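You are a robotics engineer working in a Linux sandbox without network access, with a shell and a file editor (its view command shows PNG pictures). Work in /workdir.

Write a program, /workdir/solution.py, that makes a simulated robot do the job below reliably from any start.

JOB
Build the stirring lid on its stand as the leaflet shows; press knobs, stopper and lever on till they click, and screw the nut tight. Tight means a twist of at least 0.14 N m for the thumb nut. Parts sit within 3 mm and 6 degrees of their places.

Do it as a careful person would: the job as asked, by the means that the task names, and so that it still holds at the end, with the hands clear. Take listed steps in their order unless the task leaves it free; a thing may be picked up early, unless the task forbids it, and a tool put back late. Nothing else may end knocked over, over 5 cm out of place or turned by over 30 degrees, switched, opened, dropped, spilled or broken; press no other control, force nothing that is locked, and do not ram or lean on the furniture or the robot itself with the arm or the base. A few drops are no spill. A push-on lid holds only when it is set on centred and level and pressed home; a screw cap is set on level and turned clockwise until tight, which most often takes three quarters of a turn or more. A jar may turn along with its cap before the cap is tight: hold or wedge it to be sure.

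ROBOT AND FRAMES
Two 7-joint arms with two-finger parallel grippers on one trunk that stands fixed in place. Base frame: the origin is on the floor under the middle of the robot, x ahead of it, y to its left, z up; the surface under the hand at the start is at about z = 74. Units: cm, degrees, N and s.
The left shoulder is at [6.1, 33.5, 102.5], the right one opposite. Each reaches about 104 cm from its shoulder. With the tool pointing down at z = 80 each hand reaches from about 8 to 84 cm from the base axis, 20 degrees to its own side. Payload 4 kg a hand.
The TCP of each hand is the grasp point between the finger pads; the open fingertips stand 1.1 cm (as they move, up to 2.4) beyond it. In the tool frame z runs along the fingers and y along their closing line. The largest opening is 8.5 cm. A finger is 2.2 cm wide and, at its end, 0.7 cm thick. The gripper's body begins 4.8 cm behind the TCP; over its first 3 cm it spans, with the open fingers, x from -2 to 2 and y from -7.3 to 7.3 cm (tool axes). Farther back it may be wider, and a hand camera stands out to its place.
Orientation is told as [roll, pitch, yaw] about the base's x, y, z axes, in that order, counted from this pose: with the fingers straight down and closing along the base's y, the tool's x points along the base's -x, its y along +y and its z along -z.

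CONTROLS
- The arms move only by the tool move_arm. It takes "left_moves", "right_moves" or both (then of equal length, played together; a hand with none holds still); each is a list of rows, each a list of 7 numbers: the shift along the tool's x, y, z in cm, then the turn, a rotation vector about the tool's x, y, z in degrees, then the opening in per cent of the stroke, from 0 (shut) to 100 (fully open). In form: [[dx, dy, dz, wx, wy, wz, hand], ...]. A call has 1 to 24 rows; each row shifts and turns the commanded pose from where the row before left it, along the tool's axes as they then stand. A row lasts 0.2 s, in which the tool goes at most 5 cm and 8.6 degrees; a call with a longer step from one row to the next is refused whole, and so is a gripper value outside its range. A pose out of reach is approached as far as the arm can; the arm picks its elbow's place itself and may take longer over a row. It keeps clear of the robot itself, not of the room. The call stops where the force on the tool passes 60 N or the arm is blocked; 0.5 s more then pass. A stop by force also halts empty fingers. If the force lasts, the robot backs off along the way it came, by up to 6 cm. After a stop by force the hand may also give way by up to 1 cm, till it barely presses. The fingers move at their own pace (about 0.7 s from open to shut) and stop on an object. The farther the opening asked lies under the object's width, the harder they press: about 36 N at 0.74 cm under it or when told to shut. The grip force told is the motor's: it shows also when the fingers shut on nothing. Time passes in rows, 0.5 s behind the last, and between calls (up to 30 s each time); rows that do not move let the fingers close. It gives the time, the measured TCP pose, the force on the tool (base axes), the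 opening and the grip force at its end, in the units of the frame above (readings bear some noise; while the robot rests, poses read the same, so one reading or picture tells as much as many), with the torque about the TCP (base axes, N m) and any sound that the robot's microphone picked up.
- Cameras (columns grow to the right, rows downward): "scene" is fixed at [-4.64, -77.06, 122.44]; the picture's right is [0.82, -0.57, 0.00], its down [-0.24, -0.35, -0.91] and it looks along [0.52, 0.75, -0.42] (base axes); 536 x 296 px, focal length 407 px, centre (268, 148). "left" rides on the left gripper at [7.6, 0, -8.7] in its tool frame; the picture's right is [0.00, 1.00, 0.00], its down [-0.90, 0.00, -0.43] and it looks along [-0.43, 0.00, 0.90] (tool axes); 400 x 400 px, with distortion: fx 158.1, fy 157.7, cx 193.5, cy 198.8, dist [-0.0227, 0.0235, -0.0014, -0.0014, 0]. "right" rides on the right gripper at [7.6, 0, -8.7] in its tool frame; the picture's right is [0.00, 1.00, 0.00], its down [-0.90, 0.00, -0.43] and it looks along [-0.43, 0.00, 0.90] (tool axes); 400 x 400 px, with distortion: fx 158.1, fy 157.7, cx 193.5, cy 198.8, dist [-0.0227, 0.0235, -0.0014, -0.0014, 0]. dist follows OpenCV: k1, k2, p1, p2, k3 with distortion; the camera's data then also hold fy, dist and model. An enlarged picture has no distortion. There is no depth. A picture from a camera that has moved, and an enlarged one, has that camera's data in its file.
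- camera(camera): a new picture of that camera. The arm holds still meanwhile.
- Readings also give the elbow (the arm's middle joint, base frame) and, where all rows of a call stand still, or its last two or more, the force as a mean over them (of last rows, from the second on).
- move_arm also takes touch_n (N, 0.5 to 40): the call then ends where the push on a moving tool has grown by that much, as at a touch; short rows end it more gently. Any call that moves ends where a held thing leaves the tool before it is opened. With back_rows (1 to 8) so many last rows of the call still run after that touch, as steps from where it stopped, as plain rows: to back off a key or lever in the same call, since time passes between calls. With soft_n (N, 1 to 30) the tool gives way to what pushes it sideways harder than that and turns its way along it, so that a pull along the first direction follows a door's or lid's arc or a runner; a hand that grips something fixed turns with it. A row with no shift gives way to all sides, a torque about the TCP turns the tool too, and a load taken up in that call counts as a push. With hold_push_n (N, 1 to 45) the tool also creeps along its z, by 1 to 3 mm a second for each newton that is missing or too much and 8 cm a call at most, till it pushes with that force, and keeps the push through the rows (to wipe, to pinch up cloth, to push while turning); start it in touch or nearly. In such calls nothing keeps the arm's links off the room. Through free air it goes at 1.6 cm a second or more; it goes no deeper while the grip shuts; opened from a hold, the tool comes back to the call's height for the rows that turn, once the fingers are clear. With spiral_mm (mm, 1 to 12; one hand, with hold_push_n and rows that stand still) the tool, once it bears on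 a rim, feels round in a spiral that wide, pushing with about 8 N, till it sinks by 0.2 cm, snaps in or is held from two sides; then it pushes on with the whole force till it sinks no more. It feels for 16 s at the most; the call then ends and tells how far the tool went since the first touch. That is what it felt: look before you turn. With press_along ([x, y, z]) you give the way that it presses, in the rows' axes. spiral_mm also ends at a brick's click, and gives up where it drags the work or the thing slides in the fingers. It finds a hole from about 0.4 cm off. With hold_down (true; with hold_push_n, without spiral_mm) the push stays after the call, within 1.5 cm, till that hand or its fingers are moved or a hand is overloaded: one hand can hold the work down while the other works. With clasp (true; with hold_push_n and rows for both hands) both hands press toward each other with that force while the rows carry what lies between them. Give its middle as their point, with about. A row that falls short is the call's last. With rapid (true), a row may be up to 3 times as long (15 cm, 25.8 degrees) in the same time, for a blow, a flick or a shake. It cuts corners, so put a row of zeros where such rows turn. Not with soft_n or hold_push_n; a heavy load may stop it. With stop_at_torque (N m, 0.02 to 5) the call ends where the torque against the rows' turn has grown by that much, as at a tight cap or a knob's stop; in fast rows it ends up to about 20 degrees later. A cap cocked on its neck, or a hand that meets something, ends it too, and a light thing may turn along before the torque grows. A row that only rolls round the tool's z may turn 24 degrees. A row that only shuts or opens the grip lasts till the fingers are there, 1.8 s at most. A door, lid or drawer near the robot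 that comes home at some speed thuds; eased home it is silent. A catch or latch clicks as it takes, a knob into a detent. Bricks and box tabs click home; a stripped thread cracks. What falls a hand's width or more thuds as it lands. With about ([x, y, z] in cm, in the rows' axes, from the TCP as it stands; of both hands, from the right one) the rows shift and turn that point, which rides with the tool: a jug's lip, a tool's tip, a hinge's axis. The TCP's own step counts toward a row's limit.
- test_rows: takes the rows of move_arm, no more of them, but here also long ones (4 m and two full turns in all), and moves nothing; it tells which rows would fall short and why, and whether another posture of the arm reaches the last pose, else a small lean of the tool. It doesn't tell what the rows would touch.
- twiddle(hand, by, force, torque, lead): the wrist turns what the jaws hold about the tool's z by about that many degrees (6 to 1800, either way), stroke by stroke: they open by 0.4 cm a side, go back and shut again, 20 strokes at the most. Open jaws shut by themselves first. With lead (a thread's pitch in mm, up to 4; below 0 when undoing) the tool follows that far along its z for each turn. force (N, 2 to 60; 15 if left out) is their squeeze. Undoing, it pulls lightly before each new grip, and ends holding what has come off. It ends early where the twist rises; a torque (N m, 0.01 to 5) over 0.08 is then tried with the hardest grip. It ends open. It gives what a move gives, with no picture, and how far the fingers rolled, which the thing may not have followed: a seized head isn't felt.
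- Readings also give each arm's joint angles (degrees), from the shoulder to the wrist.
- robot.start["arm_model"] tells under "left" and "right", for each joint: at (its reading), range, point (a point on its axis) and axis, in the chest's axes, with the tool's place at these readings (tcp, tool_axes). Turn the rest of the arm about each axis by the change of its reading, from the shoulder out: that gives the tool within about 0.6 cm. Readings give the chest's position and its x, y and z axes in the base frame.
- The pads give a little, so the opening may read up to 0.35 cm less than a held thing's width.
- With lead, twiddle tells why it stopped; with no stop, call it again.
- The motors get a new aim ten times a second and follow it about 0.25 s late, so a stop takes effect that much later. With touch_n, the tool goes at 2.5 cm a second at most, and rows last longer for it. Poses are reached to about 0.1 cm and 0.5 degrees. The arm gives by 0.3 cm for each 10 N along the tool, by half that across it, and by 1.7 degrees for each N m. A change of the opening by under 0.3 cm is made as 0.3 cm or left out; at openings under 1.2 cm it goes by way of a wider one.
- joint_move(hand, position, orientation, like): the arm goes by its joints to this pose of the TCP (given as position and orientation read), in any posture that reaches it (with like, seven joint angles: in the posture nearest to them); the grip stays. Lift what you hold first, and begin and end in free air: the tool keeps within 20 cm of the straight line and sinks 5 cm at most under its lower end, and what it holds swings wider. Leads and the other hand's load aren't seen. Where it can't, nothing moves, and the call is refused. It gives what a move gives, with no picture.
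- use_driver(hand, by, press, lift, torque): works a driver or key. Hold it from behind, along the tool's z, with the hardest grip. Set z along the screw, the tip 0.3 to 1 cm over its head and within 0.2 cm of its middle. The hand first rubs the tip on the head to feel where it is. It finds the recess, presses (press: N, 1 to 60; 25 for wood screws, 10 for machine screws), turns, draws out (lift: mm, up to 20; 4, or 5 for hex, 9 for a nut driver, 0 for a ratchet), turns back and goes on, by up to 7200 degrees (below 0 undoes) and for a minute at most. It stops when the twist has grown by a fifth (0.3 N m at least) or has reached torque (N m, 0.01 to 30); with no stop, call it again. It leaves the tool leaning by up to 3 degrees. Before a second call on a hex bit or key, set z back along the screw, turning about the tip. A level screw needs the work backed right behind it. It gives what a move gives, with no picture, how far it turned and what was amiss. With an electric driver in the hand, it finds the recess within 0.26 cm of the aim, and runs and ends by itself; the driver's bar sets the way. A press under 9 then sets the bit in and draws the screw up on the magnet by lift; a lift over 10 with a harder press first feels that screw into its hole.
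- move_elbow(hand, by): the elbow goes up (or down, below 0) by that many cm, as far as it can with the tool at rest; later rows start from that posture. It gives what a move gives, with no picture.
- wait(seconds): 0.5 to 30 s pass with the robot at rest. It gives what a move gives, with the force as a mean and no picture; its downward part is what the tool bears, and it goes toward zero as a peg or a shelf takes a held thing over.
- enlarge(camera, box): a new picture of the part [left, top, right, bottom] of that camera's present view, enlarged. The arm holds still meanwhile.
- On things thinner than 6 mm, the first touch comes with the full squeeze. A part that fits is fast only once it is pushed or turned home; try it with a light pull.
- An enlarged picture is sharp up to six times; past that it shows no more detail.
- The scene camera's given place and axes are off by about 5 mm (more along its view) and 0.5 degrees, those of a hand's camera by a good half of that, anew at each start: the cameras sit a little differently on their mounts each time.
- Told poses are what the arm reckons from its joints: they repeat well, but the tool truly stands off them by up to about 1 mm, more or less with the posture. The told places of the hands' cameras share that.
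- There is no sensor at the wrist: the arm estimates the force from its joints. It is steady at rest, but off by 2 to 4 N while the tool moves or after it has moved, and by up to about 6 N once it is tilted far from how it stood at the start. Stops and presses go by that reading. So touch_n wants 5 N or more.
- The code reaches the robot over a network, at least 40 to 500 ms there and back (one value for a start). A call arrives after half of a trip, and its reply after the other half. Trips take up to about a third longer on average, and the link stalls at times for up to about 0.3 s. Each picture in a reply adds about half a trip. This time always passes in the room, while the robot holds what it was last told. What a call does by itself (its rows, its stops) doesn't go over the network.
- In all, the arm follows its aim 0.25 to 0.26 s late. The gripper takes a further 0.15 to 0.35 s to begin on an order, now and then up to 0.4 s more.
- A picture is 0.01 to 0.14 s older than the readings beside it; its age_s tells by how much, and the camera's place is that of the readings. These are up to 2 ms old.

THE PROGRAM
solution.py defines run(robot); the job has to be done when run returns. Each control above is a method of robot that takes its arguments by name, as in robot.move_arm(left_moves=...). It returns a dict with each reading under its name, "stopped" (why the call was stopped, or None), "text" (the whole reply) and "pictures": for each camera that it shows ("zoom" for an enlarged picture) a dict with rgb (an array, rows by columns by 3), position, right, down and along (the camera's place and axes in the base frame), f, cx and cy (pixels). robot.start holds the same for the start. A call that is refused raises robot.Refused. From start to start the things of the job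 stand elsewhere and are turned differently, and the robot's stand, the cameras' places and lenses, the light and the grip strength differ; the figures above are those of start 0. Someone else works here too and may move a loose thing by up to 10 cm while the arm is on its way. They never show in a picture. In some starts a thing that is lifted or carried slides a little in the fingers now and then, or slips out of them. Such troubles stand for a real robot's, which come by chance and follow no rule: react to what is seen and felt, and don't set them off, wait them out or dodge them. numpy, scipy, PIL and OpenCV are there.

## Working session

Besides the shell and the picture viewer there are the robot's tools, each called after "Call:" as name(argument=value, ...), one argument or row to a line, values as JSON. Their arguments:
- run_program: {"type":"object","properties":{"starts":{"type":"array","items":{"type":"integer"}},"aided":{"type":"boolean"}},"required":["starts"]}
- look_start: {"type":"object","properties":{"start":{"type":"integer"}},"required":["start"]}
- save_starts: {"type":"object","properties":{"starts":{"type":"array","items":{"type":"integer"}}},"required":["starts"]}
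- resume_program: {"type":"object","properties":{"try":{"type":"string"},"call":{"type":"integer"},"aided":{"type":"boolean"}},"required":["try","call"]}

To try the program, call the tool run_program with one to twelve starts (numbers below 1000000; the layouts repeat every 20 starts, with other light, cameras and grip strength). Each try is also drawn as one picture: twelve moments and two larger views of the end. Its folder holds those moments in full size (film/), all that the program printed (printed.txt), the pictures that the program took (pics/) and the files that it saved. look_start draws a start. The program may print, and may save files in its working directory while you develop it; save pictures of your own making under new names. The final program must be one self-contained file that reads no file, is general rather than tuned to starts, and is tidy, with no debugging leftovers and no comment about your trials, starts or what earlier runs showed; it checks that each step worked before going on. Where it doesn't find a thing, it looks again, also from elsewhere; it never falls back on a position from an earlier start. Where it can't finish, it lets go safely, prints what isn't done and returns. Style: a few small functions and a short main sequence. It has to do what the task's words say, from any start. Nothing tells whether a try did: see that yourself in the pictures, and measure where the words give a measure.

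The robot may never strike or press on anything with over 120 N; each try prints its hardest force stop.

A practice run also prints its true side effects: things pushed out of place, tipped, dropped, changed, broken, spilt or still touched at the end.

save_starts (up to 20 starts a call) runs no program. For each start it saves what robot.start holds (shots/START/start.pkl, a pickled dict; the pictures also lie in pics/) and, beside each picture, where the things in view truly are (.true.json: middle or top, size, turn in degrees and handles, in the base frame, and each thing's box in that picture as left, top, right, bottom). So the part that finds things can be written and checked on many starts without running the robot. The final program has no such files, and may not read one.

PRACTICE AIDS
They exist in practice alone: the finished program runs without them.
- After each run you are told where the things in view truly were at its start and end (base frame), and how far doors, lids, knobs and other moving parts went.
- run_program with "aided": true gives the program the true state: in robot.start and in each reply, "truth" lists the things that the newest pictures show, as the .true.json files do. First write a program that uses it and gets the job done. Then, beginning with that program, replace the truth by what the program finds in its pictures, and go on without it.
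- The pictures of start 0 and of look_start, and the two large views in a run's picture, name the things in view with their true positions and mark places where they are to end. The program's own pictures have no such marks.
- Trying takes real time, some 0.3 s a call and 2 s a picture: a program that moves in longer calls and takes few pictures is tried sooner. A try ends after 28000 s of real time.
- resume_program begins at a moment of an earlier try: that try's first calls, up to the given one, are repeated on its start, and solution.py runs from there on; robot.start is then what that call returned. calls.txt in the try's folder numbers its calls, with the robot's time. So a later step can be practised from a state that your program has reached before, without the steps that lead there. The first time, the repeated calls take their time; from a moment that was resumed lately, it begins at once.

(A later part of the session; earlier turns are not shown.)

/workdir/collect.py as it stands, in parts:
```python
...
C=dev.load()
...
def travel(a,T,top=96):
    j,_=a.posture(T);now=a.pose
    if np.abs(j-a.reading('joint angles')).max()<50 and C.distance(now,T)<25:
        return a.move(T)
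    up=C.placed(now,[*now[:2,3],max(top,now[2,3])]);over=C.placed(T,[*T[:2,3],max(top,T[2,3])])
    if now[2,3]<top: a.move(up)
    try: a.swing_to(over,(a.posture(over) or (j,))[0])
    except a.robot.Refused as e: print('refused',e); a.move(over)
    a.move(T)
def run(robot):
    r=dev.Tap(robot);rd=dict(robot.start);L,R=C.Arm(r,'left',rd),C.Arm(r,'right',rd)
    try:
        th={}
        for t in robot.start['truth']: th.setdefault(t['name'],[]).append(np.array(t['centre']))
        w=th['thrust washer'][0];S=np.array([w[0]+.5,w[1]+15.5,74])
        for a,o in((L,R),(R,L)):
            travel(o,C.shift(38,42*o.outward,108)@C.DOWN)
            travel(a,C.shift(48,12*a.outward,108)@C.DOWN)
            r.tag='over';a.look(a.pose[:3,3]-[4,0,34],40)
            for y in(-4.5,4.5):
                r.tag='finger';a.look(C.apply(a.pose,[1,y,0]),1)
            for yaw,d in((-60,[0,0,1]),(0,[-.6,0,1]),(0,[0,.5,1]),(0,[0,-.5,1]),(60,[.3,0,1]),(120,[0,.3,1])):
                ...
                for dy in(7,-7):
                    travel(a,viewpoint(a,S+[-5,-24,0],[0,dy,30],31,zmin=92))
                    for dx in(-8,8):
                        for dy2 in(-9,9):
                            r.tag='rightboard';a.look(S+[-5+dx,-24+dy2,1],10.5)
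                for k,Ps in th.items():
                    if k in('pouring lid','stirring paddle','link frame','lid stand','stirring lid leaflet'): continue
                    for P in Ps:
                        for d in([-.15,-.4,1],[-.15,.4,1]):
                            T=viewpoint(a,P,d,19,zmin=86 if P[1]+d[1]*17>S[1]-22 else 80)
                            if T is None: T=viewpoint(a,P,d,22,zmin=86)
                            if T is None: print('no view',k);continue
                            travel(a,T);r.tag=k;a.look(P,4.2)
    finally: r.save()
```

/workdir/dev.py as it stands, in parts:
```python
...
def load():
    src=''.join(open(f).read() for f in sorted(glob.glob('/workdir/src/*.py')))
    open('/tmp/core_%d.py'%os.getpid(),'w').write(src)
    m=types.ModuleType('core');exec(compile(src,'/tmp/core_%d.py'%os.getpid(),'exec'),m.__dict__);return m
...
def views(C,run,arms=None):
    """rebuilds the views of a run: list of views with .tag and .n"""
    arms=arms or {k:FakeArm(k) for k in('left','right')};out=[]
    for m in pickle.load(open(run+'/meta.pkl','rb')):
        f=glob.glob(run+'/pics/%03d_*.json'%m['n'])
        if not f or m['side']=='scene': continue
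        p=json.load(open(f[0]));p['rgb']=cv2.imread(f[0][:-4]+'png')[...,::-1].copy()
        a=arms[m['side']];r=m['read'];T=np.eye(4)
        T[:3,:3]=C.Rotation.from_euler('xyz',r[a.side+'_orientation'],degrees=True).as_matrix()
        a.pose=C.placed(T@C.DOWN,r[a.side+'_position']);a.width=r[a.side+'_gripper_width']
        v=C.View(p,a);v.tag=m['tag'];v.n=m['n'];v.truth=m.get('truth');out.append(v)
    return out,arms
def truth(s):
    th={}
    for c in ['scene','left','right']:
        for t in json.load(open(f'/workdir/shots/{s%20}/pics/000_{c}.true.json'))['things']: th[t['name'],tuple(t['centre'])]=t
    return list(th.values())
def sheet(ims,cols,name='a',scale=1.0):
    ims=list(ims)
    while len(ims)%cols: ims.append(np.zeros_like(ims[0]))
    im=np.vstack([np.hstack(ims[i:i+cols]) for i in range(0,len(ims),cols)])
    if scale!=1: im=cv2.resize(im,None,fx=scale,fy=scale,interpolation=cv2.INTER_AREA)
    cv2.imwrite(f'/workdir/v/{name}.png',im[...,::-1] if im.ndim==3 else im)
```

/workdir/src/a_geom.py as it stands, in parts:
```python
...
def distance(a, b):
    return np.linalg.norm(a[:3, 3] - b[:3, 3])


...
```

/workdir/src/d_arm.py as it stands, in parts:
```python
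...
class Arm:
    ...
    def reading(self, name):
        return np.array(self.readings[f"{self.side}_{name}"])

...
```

Call:
run_program(
  starts=[0],
  aided=true,
)

```text
start 0: the program ran to its end; ended at 209 s after 141 calls; force stops 0; side effects: none; picture: runs/008_start0/film.png
truly, at the start (base frame, cm): stirring paddle middle [52.0, 27.0, 81.9], turned -90.0 degrees; pouring lid middle [37.8, 28.7, 76.6], turned -100.0 degrees; spout shutter middle [47.4, -17.9, 76.4], turned -90.0 degrees; short spring middle [39.4, -18.8, 75.8], turned -166.0 degrees; link frame middle [52.0, 37.8, 76.3], turned -90.0 degrees; shaft seal middle [41.9, -12.7, 75.6], turned -90.0 degrees; long spring middle [45.9, -24.2, 76.1], turned -135.0 degrees; thrust washer middle [47.4, -12.7, 76.1], turned -90.0 degrees; drive bar middle [53.4, -13.2, 75.7], turned -123.0 degrees; clamp knob middle [34.9, -7.1, 75.0], turned 96.0 degrees; clamp knob middle [42.4, -16.4, 75.9], turned 35.0 degrees; clamp knob middle [36.4, -23.1, 76.2], turned -90.0 degrees; clamp knob middle [31.2, -29.6, 74.7], turned 162.0 degrees; vent stopper middle [52.4, -36.7, 74.7], turned -90.0 degrees; thumb lever middle [52.4, -26.0, 76.7], turned -90.0 degrees; thumb nut middle [34.9, -17.4, 76.0], turned -65.0 degrees
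truly, at the end (base frame, cm): stirring paddle middle [52.0, 27.0, 81.9], turned -90.0 degrees; pouring lid middle [37.8, 28.7, 76.6], turned -100.0 degrees; spout shutter middle [47.4, -17.9, 76.4], turned -90.0 degrees; short spring middle [39.4, -18.8, 75.8], turned -166.0 degrees; link frame middle [52.0, 37.8, 76.3], turned -90.0 degrees; shaft seal middle [41.9, -12.7, 75.6], turned -90.0 degrees; long spring middle [45.9, -24.2, 76.1], turned -135.0 degrees; thrust washer middle [47.4, -12.7, 76.1], turned -90.0 degrees; drive bar middle [53.4, -13.2, 75.7], turned -123.0 degrees; clamp knob middle [34.9, -7.1, 75.0], turned 96.0 degrees; clamp knob middle [42.4, -16.4, 75.9], turned 35.0 degrees; clamp knob middle [36.4, -23.1, 76.2], turned -90.0 degrees; clamp knob middle [31.2, -29.6, 74.7], turned 162.0 degrees; vent stopper middle [52.4, -36.7, 74.7], turned -90.0 degrees; thumb lever middle [52.4, -26.0, 76.7], turned -90.0 degrees; thumb nut middle [34.9, -17.4, 76.0], turned -65.0 degrees
```

```bash
cd /workdir; grep -v enlarge runs/008_start0/calls.log | cut -c1-330 | head -24; grep -c . runs/008_start0/calls.log; grep -i "stopped\|refus" runs/008_start0/calls.log | cut -c1-400
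```

```text
1  joint_move {'hand': 'right', 'position': [38.0, -42.0, 108.0], 'orientation': [0.0, 0.0, 0.0], 'like': [51.1, 10.3, 78.2, 97.1, -10.2, 80.9, -151.5]} -> 15.7 [38.02, -41.98, 108.05] [0.0, 0.2, 0.1] [2.0, -0.9, 1.2] [0.07, 0.15, 0.05] 8.51 0.1 [55.6, 6.4, 80.1, 98.4, -6.3, 80.7, -154.4]  2.9s
2  move_arm {'right_moves': (2, [0.02, -0.02, 0.05, -0.0, -0.2, 0.1], 100.0)} -> 16.6 [37.96, -42.08, 107.92] [-0.2, -0.2, 0.0] [2.1, -0.9, 1.0] [0.11, 0.19, 0.06] 8.51 0.0 [57.0, 5.3, 80.5, 99.0, -5.2, 79.9, -155.7]  0.3s
3  move_arm {'left_moves': (3, [-3.01, 2.41, -1.93, -0.0, -0.1, 0.1], 100.0)} -> 17.8 [48.03, 12.02, 108.03] [0.0, 0.1, 0.1] [-0.6, 0.4, 0.5] [0.07, -0.11, 0.06] 8.51 0.1 [11.8, 23.7, -23.4, 72.2, 9.1, 86.0, 145.9]  0.2s
7 finger move_arm {'left_moves': (7, [-9.42, -11.84, 13.72, -0.04, -0.09, 45.1], 100.0)} -> 20.2 [53.21, -2.69, 94.29] [0.0, -0.2, -45.1] [-0.1, 1.5, 0.9] [-0.05, 0.18, -0.03] 8.51 0.0 [23.3, 46.6, -31.0, 61.0, 22.6, 77.7, 174.4]  0.4s
9 stand move_arm {'left_moves': (6, [8.62, -2.05, 0.19, -3.99, -14.46, -29.92], 100.0)} -> 22.1 [44.82, 0.42, 93.17] [-0.2, -15.1, -15.3] [1.4, -0.4, 0.4] [0.12, 0.16, -0.13] 8.51 0.2 [28.5, 26.5, -22.4, 99.1, 25.0, 45.7, 131.7]  0.4s
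11 stand move_arm {'left_moves': (6, [-8.1, 14.62, 2.51, -2.21, 14.98, -15.24], 100.0)} -> 24.1 [55.48, 13.6, 91.82] [0.4, -0.2, 0.5] [-1.2, 1.1, 1.2] [-0.09, -0.08, 0.01] 8.51 0.0 [10.0, 38.0, -20.2, 79.1, 13.9, 65.3, 147.5]  0.4s
13 stand move_arm {'left_moves': (7, [0.09, -21.53, -0.03, 0.4, 0.2, 0.5], 100.0)} -> 26.4 [55.39, -7.96, 91.79] [-0.1, 0.1, -0.1] [-1.0, 0.2, 1.0] [0.04, 0.04, 0.05] 8.51 0.1 [33.1, 53.5, -18.2, 47.5, 14.6, 80.7, 133.5]  0.6s
15 stand move_arm {'left_moves': (9, [-10.06, 13.51, -1.52, -0.04, -0.14, -60.1], 100.0)} -> 28.9 [58.64, 9.45, 93.34] [0.0, 0.0, 60.0] [-0.9, -0.7, 0.0] [0.29, -0.1, -0.03] 8.51 0.0 [20.5, 41.7, -6.9, 66.6, 4.8, 72.0, 92.8]  0.4s
17 stand move_arm {'left_moves': (7, [-2.76, 12.54, 1.0, 5.89, 14.22, -44.74], 100.0)} -> 31.0 [46.64, 14.63, 91.63] [0.2, 14.8, 105.0] [1.6, 0.2, 1.4] [0.07, 0.26, -0.16] 8.51 0.0 [12.6, 22.3, -3.6, 107.1, -16.4, 44.4, 70.4]  0.4s
19 stand move_arm {'left_moves': (7, [-19.1, -0.47, -7.0, 0.2, -14.8, -0.03], 100.0)} -> 33.2 [41.93, 34.11, 95.61] [-0.1, 0.1, 104.9] [0.2, -0.5, 0.8] [0.21, -0.05, -0.02] 8.51 0.0 [1.6, 12.8, 4.5, 109.8, -1.3, 57.3, 78.6]  0.4s
21 leftboard move_arm {'left_moves': (4, [-11.27, -2.14, -0.1, -0.09, -0.11, -15.1], 100.0)} -> 34.7 [40.07, 45.4, 95.72] [-0.1, 0.1, 120.0] [-0.1, -0.1, -0.4] [0.15, -0.01, 0.03] 8.51 0.0 [-10.7, 13.1, 11.7, 109.4, -3.2, 57.7, 83.8]  0.3s
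23 leftboard move_arm {'left_moves': (8, [11.7, 7.68, -0.27, 11.64, -28.48, 43.98], 100.0)} -> 37.0 [34.69, 32.26, 92.81] [0.0, -30.0, 75.0] [0.4, 0.8, -0.1] [0.13, 0.07, 0.07] 8.51 0.0 [27.6, 12.5, -5.4, 127.3, 36.3, 56.4, 47.2]  0.4s
25 pouring lid move_arm {'left_moves': (2, [-1.59, 0.0, -2.76, 0.0, 0.0, 0.0], 100.0)} -> 38.1 [34.61, 32.28, 95.96] [0.2, -29.9, 74.9] [-0.1, -1.3, -1.1] [0.48, 0.06, 0.09] 8.51 0.1 [26.8, 8.6, -6.0, 124.1, 33.6, 62.0, 52.3]  0.2s
26 pouring lid joint_move {'hand': 'left', 'position': [34.6, 25.1, 96.0], 'orientation': [0.0, -30.0, -75.0], 'like': [-16.0, 3.9, -0.0, 129.7, -38.3, 53.8, -63.8]} -> 44.7 [34.62, 25.18, 96.0] [-0.3, -30.0, -74.9] [-1.8, 0.2, 1.3] [0.11, -0.27, -0.03] 8.51 0.1 [-9.3, 3.9, 7.5, 129.7, -38.5, 54.6, -63.0]  1.2s
27 pouring lid move_arm {'left_moves': (2, [1.54, 0.02, 2.76, -0.25, 0.0, 0.09], 100.0)} -> 45.7 [34.69, 25.14, 92.9] [-0.1, -30.0, -75.1] [0.3, 0.8, 1.9] [0.05, 0.01, -0.09] 8.51 0.0 [-9.8, 8.0, 7.3, 133.2, -43.0, 49.1, -56.1]  0.3s
29 pouring lid move_arm {'left_moves': (2, [-1.55, -0.0, -2.68, 0.0, 0.0, 0.0], 100.0)} -> 46.8 [34.61, 25.11, 95.95] [0.2, -30.0, -75.1] [0.0, 0.0, 0.3] [0.01, 0.02, -0.13] 8.51 0.0 [-9.1, 3.6, 7.6, 130.1, -38.7, 54.0, -62.9]  0.3s
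30 pouring lid joint_move {'hand': 'left', 'position': [49.8, 13.4, 96.0], 'orientation': [0.0, 0.0, -60.0], 'like': [24.1, 27.3, 0.0, 87.0, -0.0, 65.7, -144.1]} -> 51.6 [49.87, 13.42, 95.93] [0.0, 0.2, -60.1] [-0.2, 0.3, 1.4] [-0.01, 0.0, -0.1] 8.51 0.0 [25.6, 27.4, 2.5, 86.8, -1.1, 65.9, -142.8]  0.9s
31 pouring lid move_arm {'left_moves': (2, [0.03, -0.05, 2.75, 0.0, -0.2, -0.1], 100.0)} -> 52.6 [49.74, 13.4, 93.26] [0.1, -0.2, -60.0] [0.4, -0.3, 1.4] [0.11, 0.02, -0.04] 8.51 0.1 [25.6, 28.8, 2.5, 90.1, -1.5, 61.0, -142.7]  0.3s
33 stirring paddle move_arm {'left_moves': (5, [12.1, 7.06, 0.06, 0.1, 0.2, 0.0], 100.0)} -> 54.4 [49.78, 27.47, 93.2] [0.1, -0.3, -60.0] [-0.2, 0.5, -0.1] [-0.04, -0.04, -0.06] 8.51 0.1 [9.3, 24.3, 3.4, 97.7, -1.8, 57.8, -125.2]  0.3s
35 stirring paddle move_arm {'left_moves': (2, [-0.01, 0.0, -2.8, 0.0, 0.0, 0.0], 100.0)} -> 55.5 [49.8, 27.45, 96.01] [0.1, -0.2, -60.0] [0.5, -1.0, 0.1] [0.21, 0.09, 0.04] 8.51 0.0 [9.6, 22.4, 3.7, 94.9, -1.7, 62.6, -125.4]  0.2s
36 stirring paddle joint_move {'hand': 'left', 'position': [56.6, 33.6, 96.0], 'orientation': [0.0, -30.0, 15.0], 'like': [52.7, 28.4, 66.1, 113.8, -44.4, 29.2, -156.7]} -> 59.1 [56.58, 33.64, 95.99] [0.1, -29.9, 15.0] [-0.2, -1.6, -0.9] [0.36, -0.23, 0.0] 8.51 0.1 [54.7, 26.9, 68.3, 115.2, -43.0, 29.3, -156.9]  0.7s
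37 stirring paddle move_arm {'left_moves': (2, [1.73, -0.0, 2.98, 0.1, -0.1, -0.0], 100.0)} -> 60.1 [56.52, 33.67, 92.61] [-0.2, -30.1, 15.1] [-0.5, -1.3, -0.3] [0.26, -0.15, -0.03] 8.51 0.1 [48.4, 27.9, 59.7, 118.4, -49.9, 22.9, -150.6]  0.3s
39 link frame move_arm {'left_moves': (2, [-1.7, -0.01, -2.93, 0.0, 0.0, 0.0], 100.0)} -> 61.2 [56.54, 33.6, 95.95] [-0.3, -30.1, 15.1] [1.0, 1.7, 0.2] [-0.09, 0.11, -0.25] 8.51 0.1 [54.4, 26.5, 68.0, 115.5, -43.5, 28.9, -156.3]  0.2s
40 link frame joint_move {'hand': 'left', 'position': [56.6, 42.0, 96.0], 'orientation': [-0.0, -30.0, -15.0], 'like': [-9.4, 18.9, 13.7, 110.1, -42.0, 33.5, -111.6]} -> 64.8 [56.57, 41.91, 96.01] [-0.2, -30.0, -14.7] [0.1, -1.0, -0.5] [0.17, -0.15, -0.15] 8.51 0.0 [-8.3, 18.6, 15.3, 110.5, -42.7, 34.1, -111.0]  0.7s
141
```

```bash
cd /workdir
python3 - <<'E'
s=open('collect.py').read()
s=s.replace("for d in([-.15,-.4,1],[-.15,.4,1]):","for d in([-.15,-.4,1],[-.15,.4,1])+(([-.7,0,1],[.5,0,1]) if k in('clamp knob','thumb nut','shaft seal') and abs(P[2]-76.2)>.05 and abs(P[2]-75.6)>.05 else ()):")
s=s.replace("if np.abs(j-a.reading('joint angles')).max()<50 and C.distance(now,T)<25:","if np.abs(j-a.reading('joint angles')).max()<45 and C.distance(now,T)<25 and abs(j[6])<145:")
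s=s.replace("for t in robot.start['truth']: th","for t in dev.truth(SEED): th").replace("def run(robot):","def run(robot):\n    import os;SEED=int(os.getcwd().split('start')[-1])")
open('collect.py','w').write(s)
E
```

```text
(no output)
```

Call:
run_program(
  starts=[1,2,4,7,11,13,14,16],
  aided=true,
)

```text
start 1: the program ran to its end; ended at 246 s after 164 calls; force stops 0; side effects: none; picture: runs/009_start1/film.png
truly, at the start (base frame, cm): stirring paddle middle [56.9, 26.1, 81.9], turned -91.0 degrees; pouring lid middle [45.2, 34.4, 76.6], turned 99.0 degrees; spout shutter middle [52.4, -12.9, 76.4], turned -90.0 degrees; short spring middle [44.7, -17.7, 75.8], turned 149.0 degrees; link frame middle [57.1, 36.9, 76.3], turned -91.0 degrees; shaft seal middle [43.2, -26.3, 75.6], turned 99.0 degrees; long spring middle [44.4, -13.9, 76.1], turned -135.0 degrees; thrust washer middle [52.4, -7.7, 76.1], turned -90.0 degrees; drive bar middle [57.4, -10.0, 75.7], turned -90.0 degrees; clamp knob middle [47.8, -25.4, 75.9], turned -26.0 degrees; clamp knob middle [50.9, -20.4, 75.9], turned 111.0 degrees; clamp knob middle [41.4, -18.1, 76.2], turned -90.0 degrees; clamp knob middle [38.4, -25.5, 75.9], turned -174.0 degrees; vent stopper middle [38.6, -7.1, 75.8], turned 81.0 degrees; thumb lever middle [57.4, -21.0, 76.7], turned -90.0 degrees; thumb nut middle [47.2, -7.3, 76.0], turned -41.0 degrees
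truly, at the end (base frame, cm): stirring paddle middle [56.9, 26.1, 81.9], turned -91.0 degrees; pouring lid middle [45.2, 34.4, 76.6], turned 99.0 degrees; spout shutter middle [52.4, -12.9, 76.4], turned -90.0 degrees; short spring middle [44.7, -17.7, 75.8], turned 149.0 degrees; link frame middle [57.1, 36.9, 76.3], turned -91.0 degrees; shaft seal middle [43.2, -26.3, 75.6], turned 99.0 degrees; long spring middle [44.4, -13.9, 76.1], turned -135.0 degrees; thrust washer middle [52.4, -7.7, 76.1], turned -90.0 degrees; drive bar middle [57.4, -10.0, 75.7], turned -90.0 degrees; clamp knob middle [47.8, -25.4, 75.9], turned -26.0 degrees; clamp knob middle [50.9, -20.4, 75.9], turned 111.0 degrees; clamp knob middle [41.4, -18.1, 76.2], turned -90.0 degrees; clamp knob middle [38.4, -25.5, 75.9], turned -174.0 degrees; vent stopper middle [38.6, -7.1, 75.8], turned 81.0 degrees; thumb lever middle [57.4, -21.0, 76.7], turned -90.0 degrees; thumb nut middle [47.2, -7.3, 76.0], turned -41.0 degrees
none 0
none 60
none 120

start 2: the program ran to its end; ended at 213 s after 159 calls; force stops 0; side effects: none; picture: runs/009_start2/film.png
truly, at the start (base frame, cm): stirring paddle middle [55.6, 35.1, 81.9], turned -89.0 degrees; pouring lid middle [43.5, 40.1, 76.6], turned -89.0 degrees; spout shutter middle [52.4, -2.9, 76.4], turned -90.0 degrees; short spring middle [50.0, -10.7, 75.8], turned -61.0 degrees; link frame middle [55.3, 45.9, 76.3], turned -89.0 degrees; shaft seal middle [46.9, 2.3, 75.6], turned -90.0 degrees; long spring middle [45.0, -5.2, 76.1], turned 76.0 degrees; thrust washer middle [52.4, 2.3, 76.1], turned -90.0 degrees; drive bar middle [57.4, 0.0, 75.7], turned -90.0 degrees; clamp knob middle [46.7, 6.5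, 75.0], turned -27.0 degrees; clamp knob middle [41.4, -2.9, 76.2], turned -90.0 degrees; clamp knob middle [41.7, -11.4, 75.9], turned -3.0 degrees; clamp knob middle [35.5, -14.1, 74.7], turned -139.0 degrees; vent stopper middle [53.8, -12.7, 75.8], turned -46.0 degrees; thumb lever middle [57.4, -11.0, 76.7], turned -90.0 degrees; thumb nut middle [46.9, -13.3, 76.0], turned -90.0 degrees
truly, at the end (base frame, cm): stirring paddle middle [55.6, 35.1, 81.9], turned -89.0 degrees; pouring lid middle [43.5, 40.1, 76.6], turned -89.0 degrees; spout shutter middle [52.4, -2.9, 76.4], turned -90.0 degrees; short spring middle [50.0, -10.7, 75.8], turned -61.0 degrees; link frame middle [55.3, 45.9, 76.3], turned -89.0 degrees; shaft seal middle [46.9, 2.3, 75.6], turned -90.0 degrees; long spring middle [45.0, -5.2, 76.1], turned 76.0 degrees; thrust washer middle [52.4, 2.3, 76.1], turned -90.0 degrees; drive bar middle [57.4, 0.0, 75.7], turned -90.0 degrees; clamp knob middle [46.7, 6.5, 75.0], turned -27.0 degrees; clamp knob middle [41.4, -2.9, 76.2], turned -90.0 degrees; clamp knob middle [41.7, -11.4, 75.9], turned -3.0 degrees; clamp knob middle [35.5, -14.1, 74.7], turned -139.0 degrees; vent stopper middle [53.8, -12.7, 75.8], turned -46.0 degrees; thumb lever middle [57.4, -11.0, 76.7], turned -90.0 degrees; thumb nut middle [46.9, -13.3, 76.0], turned -90.0 degrees
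none 0
none 60
none 120

start 4: the program ran to its end; ended at 281 s after 175 calls; force stops 0; side effects: none; picture: runs/009_start4/film.png
truly, at the start (base frame, cm): stirring paddle middle [51.4, 21.2, 81.9], turned -86.0 degrees; pouring lid middle [37.8, 30.1, 76.6], turned -5.0 degrees; spout shutter middle [47.9, -19.2, 76.4], turned 31.0 degrees; short spring middle [45.1, -24.2, 75.8], turned -45.0 degrees; link frame middle [50.6, 31.9, 76.3], turned -86.0 degrees; shaft seal middle [34.0, -33.5, 74.4], turned 14.0 degrees; long spring middle [39.6, -16.0, 76.1], turned 162.0 degrees; thrust washer middle [47.4, -12.7, 76.1], turned -90.0 degrees; drive bar middle [52.4, -15.0, 75.7], turned -90.0 degrees; clamp knob middle [40.8, -11.1, 75.9], turned 22.0 degrees; clamp knob middle [36.5, -19.3, 75.9], turned -82.0 degrees; clamp knob middle [48.7, -23.9, 75.9], turned 90.0 degrees; clamp knob middle [36.4, -21.8, 75.9], turned 168.0 degrees; vent stopper middle [58.7, -30.5, 74.6], turned 41.0 degrees; thumb lever middle [52.4, -26.0, 76.7], turned -90.0 degrees; thumb nut middle [28.4, -24.8, 74.8], turned 80.0 degrees
truly, at the end (base frame, cm): stirring paddle middle [51.4, 21.2, 81.9], turned -86.0 degrees; pouring lid middle [37.8, 30.1, 76.6], turned -5.0 degrees; spout shutter middle [47.9, -19.2, 76.4], turned 31.0 degrees; short spring middle [45.1, -24.2, 75.8], turned -45.0 degrees; link frame middle [50.6, 31.9, 76.3], turned -86.0 degrees; shaft seal middle [34.0, -33.5, 74.4], turned 14.0 degrees; long spring middle [39.6, -16.0, 76.1], turned 162.0 degrees; thrust washer middle [47.4, -12.7, 76.1], turned -90.0 degrees; drive bar middle [52.4, -15.0, 75.7], turned -90.0 degrees; clamp knob middle [40.8, -11.1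, 75.9], turned 22.0 degrees; clamp knob middle [36.5, -19.3, 75.9], turned -82.0 degrees; clamp knob middle [48.7, -23.9, 75.9], turned 90.0 degrees; clamp knob middle [36.4, -21.8, 75.9], turned 168.0 degrees; vent stopper middle [58.7, -30.5, 74.6], turned 41.0 degrees; thumb lever middle [52.4, -26.0, 76.7], turned -90.0 degrees; thumb nut middle [28.4, -24.8, 74.8], turned 80.0 degrees
no view shaft seal
no view thumb nut

start 7: the program ran to its end; ended at 315 s after 187 calls; force stops 0; side effects: none; picture: runs/009_start7/film.png
truly, at the start (base frame, cm): stirring paddle middle [49.4, 23.7, 81.9], turned -96.0 degrees; pouring lid middle [35.2, 26.2, 76.6], turned 100.0 degrees; spout shutter middle [45.8, -18.8, 76.4], turned -169.0 degrees; short spring middle [44.0, -23.9, 75.8], turned -177.0 degrees; link frame middle [50.5, 34.5, 76.3], turned -96.0 degrees; shaft seal middle [39.4, -11.5, 75.6], turned -4.0 degrees; long spring middle [40.0, -21.7, 76.1], turned 99.0 degrees; thrust washer middle [47.4, -12.7, 76.1], turned -90.0 degrees; drive bar middle [52.4, -15.0, 75.7], turned -90.0 degrees; clamp knob middle [53.3, -32.7, 74.7], turned -55.0 degrees; clamp knob middle [47.1, -23.8, 75.9], turned 8.0 degrees; clamp knob middle [37.1, -26.1, 75.9], turned -28.0 degrees; clamp knob middle [42.8, -12.6, 75.9], turned -7.0 degrees; vent stopper middle [47.4, -28.3, 76.3], turned -90.0 degrees; thumb lever middle [52.4, -26.0, 76.7], turned -90.0 degrees; thumb nut middle [30.7, -26.5, 75.2], turned -89.0 degrees
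truly, at the end (base frame, cm): stirring paddle middle [49.4, 23.7, 81.9], turned -96.0 degrees; pouring lid middle [35.2, 26.2, 76.6], turned 100.0 degrees; spout shutter middle [45.8, -18.8, 76.4], turned -169.0 degrees; short spring middle [44.0, -23.9, 75.8], turned -177.0 degrees; link frame middle [50.5, 34.5, 76.3], turned -96.0 degrees; shaft seal middle [39.4, -11.5, 75.6], turned -4.0 degrees; long spring middle [40.0, -21.7, 76.1], turned 99.0 degrees; thrust washer middle [47.4, -12.7, 76.1], turned -90.0 degrees; drive bar middle [52.4, -15.0, 75.7], turned -90.0 degrees; clamp knob middle [53.3, -32.7, 74.7], turned -55.0 degrees; clamp knob middle [47.1, -23.8, 75.9], turned 8.0 degrees; clamp knob middle [37.1, -26.1, 75.9], turned -28.0 degrees; clamp knob middle [42.8, -12.6, 75.9], turned -7.0 degrees; vent stopper middle [47.4, -28.3, 76.3], turned -90.0 degrees; thumb lever middle [52.4, -26.0, 76.7], turned -90.0 degrees; thumb nut middle [30.7, -26.5, 75.2], turned -89.0 degrees

start 11: the program ran to its end; ended at 241 s after 162 calls; force stops 0; side effects: none; picture: runs/009_start11/film.png
truly, at the start (base frame, cm): stirring paddle middle [54.1, 29.3, 81.9], turned -86.0 degrees; pouring lid middle [41.7, 33.8, 76.6], turned -86.0 degrees; spout shutter middle [52.4, -12.9, 76.4], turned -90.0 degrees; link frame middle [53.3, 40.1, 76.3], turned -86.0 degrees; shaft seal middle [39.8, -3.8, 75.0], turned -90.0 degrees; long spring middle [46.9, -19.4, 76.1], turned 166.0 degrees; thrust washer middle [52.4, -7.7, 76.1], turned -90.0 degrees; drive bar middle [57.7, -12.5, 75.7], turned 67.0 degrees; clamp knob middle [40.4, -19.5, 75.9], turned -47.0 degrees; clamp knob middle [41.4, -12.9, 76.2], turned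 -90.0 degrees; clamp knob middle [52.0, -18.3, 75.9], turned -1.0 degrees; clamp knob middle [40.0, -27.2, 75.0], turned -112.0 degrees; vent stopper middle [44.7, -24.3, 75.8], turned -49.0 degrees; thumb lever middle [57.4, -21.0, 76.7], turned -90.0 degrees; thumb nut middle [33.5, -9.2, 74.8], turned -177.0 degrees; lid stand middle [52.9, 7.8, 78.4], turned -90.0 degrees
truly, at the end (base frame, cm): stirring paddle middle [54.1, 29.3, 81.9], turned -86.0 degrees; pouring lid middle [41.7, 33.8, 76.6], turned -86.0 degrees; spout shutter middle [52.4, -12.9, 76.4], turned -90.0 degrees; link frame middle [53.3, 40.1, 76.3], turned -86.0 degrees; shaft seal middle [39.8, -3.8, 75.0], turned -90.0 degrees; long spring middle [46.9, -19.4, 76.1], turned 166.0 degrees; thrust washer middle [52.4, -7.7, 76.1], turned -90.0 degrees; drive bar middle [57.7, -12.5, 75.7], turned 67.0 degrees; clamp knob middle [40.5, -22.4, 75.9], turned -35.0 degrees; clamp knob middle [41.4, -12.9, 76.2], turned -90.0 degrees; clamp knob middle [52.0, -18.3, 75.9], turned -1.0 degrees; clamp knob middle [40.0, -27.2, 75.0], turned -112.0 degrees; vent stopper middle [44.7, -24.3, 75.8], turned -49.0 degrees; thumb lever middle [57.4, -21.0, 76.7], turned -90.0 degrees; thumb nut middle [33.5, -9.2, 74.8], turned -177.0 degrees; small parts board middle [48.9, -15.5, 75.2], turned -90.0 degrees
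none 0
none 60
none 120

start 13: the program ran to its end; ended at 307 s after 185 calls; force stops 0; side effects: none; picture: runs/009_start13/film.png
truly, at the start (base frame, cm): stirring paddle middle [52.8, 34.6, 81.9], turned -96.0 degrees; pouring lid middle [39.6, 36.1, 76.6], turned -176.0 degrees; spout shutter middle [52.4, -7.9, 76.4], turned -90.0 degrees; short spring middle [42.9, -14.2, 75.8], turned -121.0 degrees; link frame middle [53.9, 45.3, 76.3], turned -96.0 degrees; shaft seal middle [37.1, -7.1, 75.0], turned -91.0 degrees; long spring middle [54.2, -12.3, 76.1], turned 89.0 degrees; thrust washer middle [52.4, -2.7, 76.1], turned -90.0 degrees; drive bar middle [57.4, -5.0, 75.7], turned -90.0 degrees; clamp knob middle [36.7, 1.2, 75.0], turned 137.0 degrees; clamp knob middle [43.4, -10.0, 75.9], turned -60.0 degrees; clamp knob middle [50.1, -13.4, 75.9], turned 20.0 degrees; clamp knob middle [47.3, -0.1, 75.9], turned -29.0 degrees; vent stopper middle [50.3, -22.6, 74.6], turned -114.0 degrees; thumb lever middle [57.4, -16.0, 76.7], turned -90.0 degrees; thumb nut middle [36.8, -20.9, 75.4], turned -107.0 degrees
truly, at the end (base frame, cm): stirring paddle middle [52.8, 34.6, 81.9], turned -96.0 degrees; pouring lid middle [39.6, 36.1, 76.6], turned -176.0 degrees; spout shutter middle [52.4, -7.9, 76.4], turned -90.0 degrees; short spring middle [42.9, -14.2, 75.8], turned -121.0 degrees; link frame middle [53.9, 45.3, 76.3], turned -96.0 degrees; shaft seal middle [37.1, -7.1, 75.0], turned -91.0 degrees; long spring middle [54.2, -12.3, 76.1], turned 89.0 degrees; thrust washer middle [52.4, -2.7, 76.1], turned -90.0 degrees; drive bar middle [57.4, -5.0, 75.7], turned -90.0 degrees; clamp knob middle [36.7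, 1.2, 75.0], turned 137.0 degrees; clamp knob middle [43.4, -10.0, 75.9], turned -60.0 degrees; clamp knob middle [50.1, -13.4, 75.9], turned 20.0 degrees; clamp knob middle [47.3, -0.1, 75.9], turned -29.0 degrees; vent stopper middle [50.3, -22.6, 74.6], turned -114.0 degrees; thumb lever middle [57.4, -16.0, 76.7], turned -90.0 degrees; thumb nut middle [36.8, -20.9, 75.4], turned -107.0 degrees
none 0
none 60
none 120

start 14: the program ran to its end; ended at 288 s after 193 calls; force stops 0; side effects: none; picture: runs/009_start14/film.png
truly, at the start (base frame, cm): stirring paddle middle [45.4, 30.7, 81.9], turned -86.0 degrees; pouring lid middle [29.7, 33.0, 76.6], turned -177.0 degrees; spout shutter middle [42.4, -12.9, 76.4], turned -90.0 degrees; short spring middle [32.7, -20.5, 75.8], turned -163.0 degrees; link frame middle [44.8, 41.5, 76.3], turned -86.0 degrees; shaft seal middle [29.8, -27.0, 74.9], turned 176.0 degrees; long spring middle [36.9, -12.9, 76.1], turned -90.0 degrees; thrust washer middle [42.4, -7.7, 76.1], turned -90.0 degrees; drive bar middle [47.4, -10.0, 75.7], turned -90.0 degrees; clamp knob middle [39.4, -30.7, 74.7], turned -21.0 degrees; clamp knob middle [41.3, -18.2, 75.9], turned 125.0 degrees; clamp knob middle [33.4, -17.7, 75.9], turned 156.0 degrees; clamp knob middle [27.0, -19.7, 75.0], turned -67.0 degrees; vent stopper middle [26.9, -14.4, 74.6], turned -87.0 degrees; thumb lever middle [47.2, -18.9, 76.1], turned 174.0 degrees; thumb nut middle [35.4, -24.2, 76.0], turned 126.0 degrees
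truly, at the end (base frame, cm): stirring paddle middle [45.4, 30.7, 81.9], turned -86.0 degrees; pouring lid middle [29.7, 33.0, 76.6], turned -177.0 degrees; spout shutter middle [42.4, -12.9, 76.4], turned -90.0 degrees; short spring middle [32.7, -20.5, 75.8], turned -163.0 degrees; link frame middle [44.8, 41.5, 76.3], turned -86.0 degrees; shaft seal middle [29.8, -27.0, 74.9], turned 176.0 degrees; long spring middle [36.9, -12.9, 76.1], turned -90.0 degrees; thrust washer middle [42.4, -7.7, 76.1], turned -90.0 degrees; drive bar middle [47.4, -10.0, 75.7], turned -90.0 degrees; clamp knob middle [39.4, -30.7, 74.7], turned -21.0 degrees; clamp knob middle [35.8, -21.3, 75.9], turned -64.0 degrees; clamp knob middle [33.0, -17.5, 75.9], turned 154.0 degrees; clamp knob middle [27.0, -19.7, 75.0], turned -67.0 degrees; vent stopper middle [26.9, -14.4, 74.6], turned -87.0 degrees; thumb lever middle [47.2, -18.9, 76.1], turned 174.0 degrees; thumb nut middle [35.4, -24.2, 76.0], turned 126.0 degrees
none 120
no view shaft seal

start 16: the program ran to its end; ended at 307 s after 199 calls; force stops 0; side effects: none; picture: runs/009_start16/film.png
truly, at the start (base frame, cm): stirring paddle middle [46.2, 27.0, 81.9], turned -95.0 degrees; pouring lid middle [32.7, 35.9, 76.6], turned -64.0 degrees; spout shutter middle [42.4, -12.9, 76.4], turned -90.0 degrees; short spring middle [32.4, -21.2, 75.8], turned -142.0 degrees; link frame middle [47.1, 37.8, 76.3], turned -95.0 degrees; shaft seal middle [37.3, -5.0, 75.6], turned -5.0 degrees; long spring middle [39.0, -13.5, 76.1], turned -91.0 degrees; thrust washer middle [42.4, -7.7, 76.1], turned -90.0 degrees; drive bar middle [47.4, -10.0, 75.7], turned -90.0 degrees; clamp knob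 middle [24.2, -12.4, 74.7], turned -152.0 degrees; clamp knob middle [39.9, -18.6, 75.9], turned 11.0 degrees; clamp knob middle [34.0, -18.2, 75.9], turned 69.0 degrees; clamp knob middle [35.4, -28.4, 74.7], turned -115.0 degrees; vent stopper middle [38.4, -28.3, 74.6], turned -19.0 degrees; thumb lever middle [48.2, -18.0, 76.1], turned -33.0 degrees; thumb nut middle [28.0, -21.4, 76.0], turned -76.0 degrees
truly, at the end (base frame, cm): stirring paddle middle [46.2, 27.0, 81.9], turned -95.0 degrees; pouring lid middle [32.7, 35.9, 76.6], turned -64.0 degrees; spout shutter middle [42.4, -12.9, 76.4], turned -90.0 degrees; short spring middle [32.4, -21.2, 75.8], turned -142.0 degrees; link frame middle [47.1, 37.8, 76.3], turned -95.0 degrees; shaft seal middle [37.3, -5.0, 75.6], turned -5.0 degrees; long spring middle [39.0, -13.5, 76.1], turned -91.0 degrees; thrust washer middle [42.4, -7.7, 76.1], turned -90.0 degrees; drive bar middle [47.4, -10.0, 75.7], turned -90.0 degrees; clamp knob middle [24.2, -12.4, 74.7], turned -152.0 degrees; clamp knob middle [39.9, -18.6, 75.9], turned 11.0 degrees; clamp knob middle [34.0, -18.2, 75.9], turned 69.0 degrees; clamp knob middle [35.4, -28.4, 74.7], turned -115.0 degrees; vent stopper middle [38.4, -28.3, 74.6], turned -19.0 degrees; thumb lever middle [48.2, -18.0, 76.1], turned -33.0 degrees; thumb nut middle [28.0, -21.4, 76.0], turned -76.0 degrees
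none 120
```

```bash
cd /workdir; ls runs; grep -i "stopped\|refus" runs/*/calls.log | cut -c1-400
```

```text
002_start1
003_start0
004_start0
005_start0
006_start0
007_start0
008_start0
009_start1
009_start11
009_start13
009_start14
009_start16
009_start2
009_start4
009_start7
```

```bash
cd /workdir
cat > t1.py <<'E'
import dev,numpy as np,cv2,glob
C=dev.load()
ims=[]
for run in ['008_start0']+['009_start%d'%s for s in(1,2,4,7,11,13,14,16)]:
    V,_=dev.views(C,'runs/'+run)
    g=lambda t,side,i=0:[v for v in V if v.tag==t and v.arm.side==side][i].rgb
    ims.append(np.vstack([g('stand','left',1),g('leftboard','left'),g('rightboard','right',0),g('rightboard','right',3),g('vent stopper','right')]))
dev.sheet(ims,9,'a',.5)
E
python3 t1.py
```

```text
Traceback (most recent call last):
  File "/workdir/t1.py", line 7, in <module>
    ims.append(np.vstack([g('stand','left',1),g('leftboard','left'),g('rightboard','right',0),g('rightboard','right',3),g('vent stopper','right')]))
                                              ~^^^^^^^^^^^^^^^^^^^^
  File "/workdir/t1.py", line 6, in <lambda>
    g=lambda t,side,i=0:[v for v in V if v.tag==t and v.arm.side==side][i].rgb
                        ~~~~~~~~~~~~~~~~~~~~~~~~~~~~~~~~~~~~~~~~~~~~~~~^^^
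IndexError: list index out of range
```

View /workdir/v/a.png

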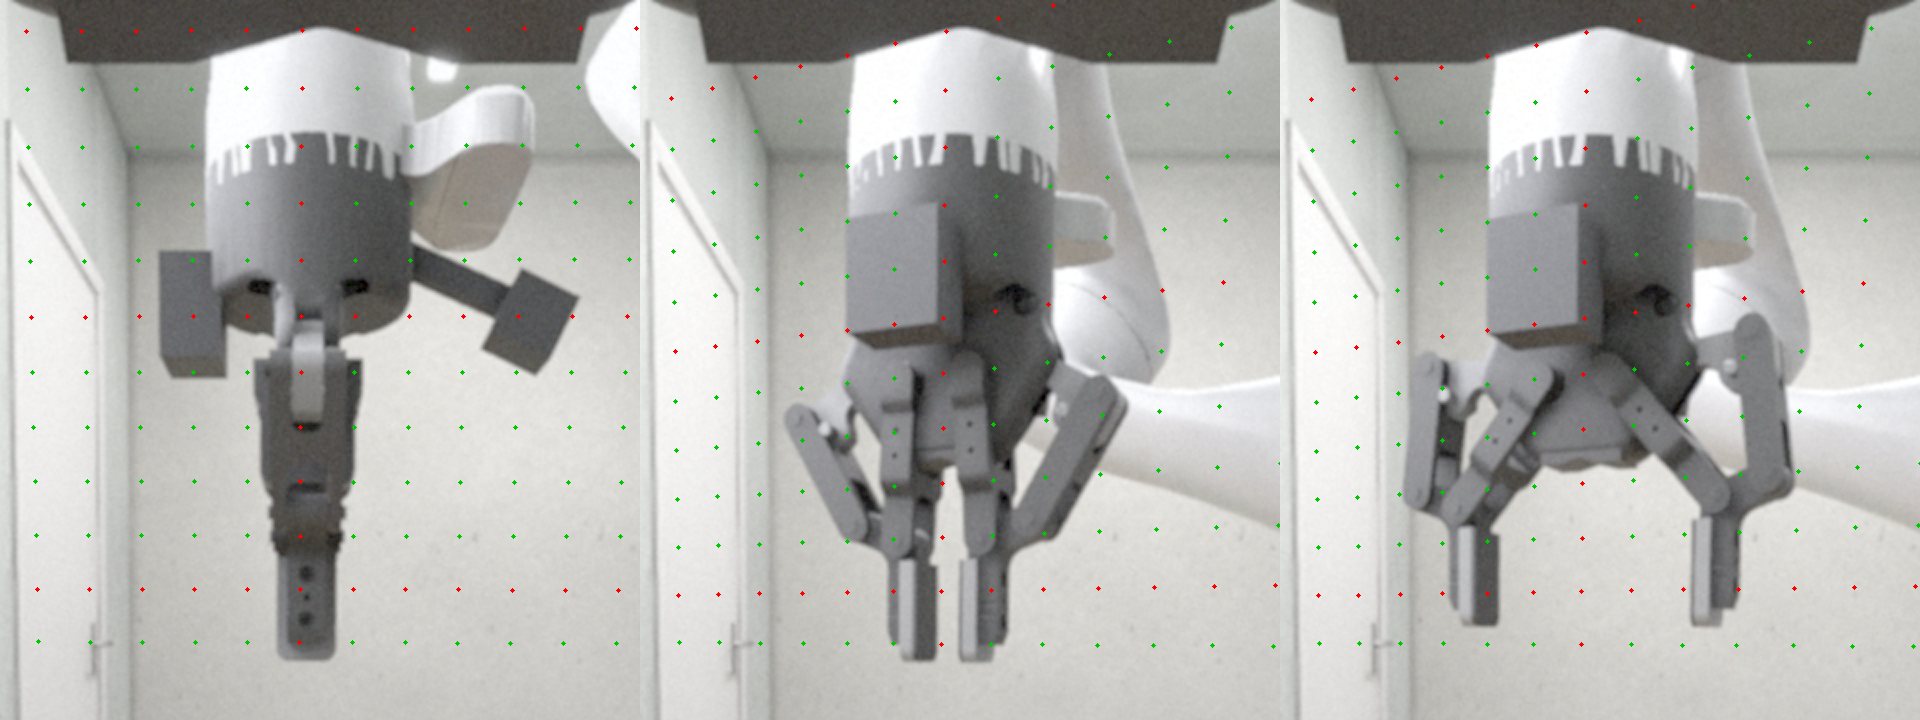

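```bash
cd /workdir; ls runs/008_start0/pics | wc -l; ls runs/008_start0/pics | grep png | tr '\n' ' '; grep enlarge runs/008_start0/calls.log | cut -d' ' -f1-3 | tr '\n' ';'
```

```text
126
000_left.png 000_right.png 000_scene.png 005_zoom.png 006_zoom.png 007_zoom.png 009_zoom.png 012_zoom.png 014_zoom.png 016_zoom.png 019_zoom.png 021_zoom.png 023_zoom.png 026_zoom.png 028_zoom.png 033_zoom.png 038_zoom.png 040_zoom.png 045_zoom.png 050_zoom.png 058_zoom.png 059_zoom.png 060_zoom.png 064_zoom.png 066_zoom.png 071_zoom.png 073_zoom.png 078_zoom.png 080_zoom.png 082_zoom.png 083_zoom.png 084_zoom.png 085_zoom.png 088_zoom.png 089_zoom.png 090_zoom.png 091_zoom.png 093_zoom.png 098_zoom.png 103_zoom.png 108_zoom.png 112_zoom.png 115_zoom.png 117_zoom.png 119_zoom.png 121_zoom.png 124_zoom.png 126_zoom.png 128_zoom.png 130_zoom.png 132_zoom.png 135_zoom.png 137_zoom.png 139_zoom.png 141_zoom.png 146_zoom.png 148_zoom.png 152_zoom.png 155_zoom.png 157_zoom.png 159_zoom.png 161_zoom.png 163_zoom.png 4 over enlarge;5 finger enlarge;6 finger enlarge;8 stand enlarge;10 stand enlarge;12 stand enlarge;14 stand enlarge;16 stand enlarge;18 stand enlarge;20 leftboard enlarge;22 leftboard enlarge;24 pouring lid;28 pouring lid;32 stirring paddle;34 stirring paddle;38 link frame;42 link frame;48 over enlarge;49 finger enlarge;50 finger enlarge;53 stand enlarge;55 stand enlarge;59 stand enlarge;61 stand enlarge;65 stand enlarge;67 stand enlarge;69 rightboard enlarge;70 rightboard enlarge;71 rightboard enlarge;72 rightboard enlarge;74 rightboard enlarge;75 rightboard enlarge;76 rightboard enlarge;77 rightboard enlarge;79 spout shutter;83 spout shutter;87 short spring;91 short spring;95 shaft seal;97 shaft seal;99 long spring;101 long spring;103 thrust washer;105 thrust washer;107 drive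 bar;109 drive bar;111 clamp knob;113 clamp knob;115 clamp knob;117 clamp knob;119 clamp knob;121 clamp knob;125 clamp knob;127 clamp knob;131 vent stopper;133 vent stopper;135 thumb lever;137 thumb lever;139 thumb nut;141 thumb nut;
```

```bash
cd /workdir; python3 - <<'E'
s=open('dev.py').read()
s=s.replace("""    for m in pickle.load(open(run+'/meta.pkl','rb')):
        f=glob.glob(run+'/pics/%03d_*.json'%m['n'])
        if not f or m['side']=='scene': continue
""","""    M=pickle.load(open(run+'/meta.pkl','rb'))
    F=sorted(glob.glob(run+'/pics/*_zoom.json'),key=lambda f:int(os.path.basename(f).split('_')[0]))[-len(M):]
    for m,f in zip(M,F):
        f=[f]
        if m['side']=='scene': continue
""")
open('dev.py','w').write(s)
E
python3 t1.py
```

```text
(no output)
```

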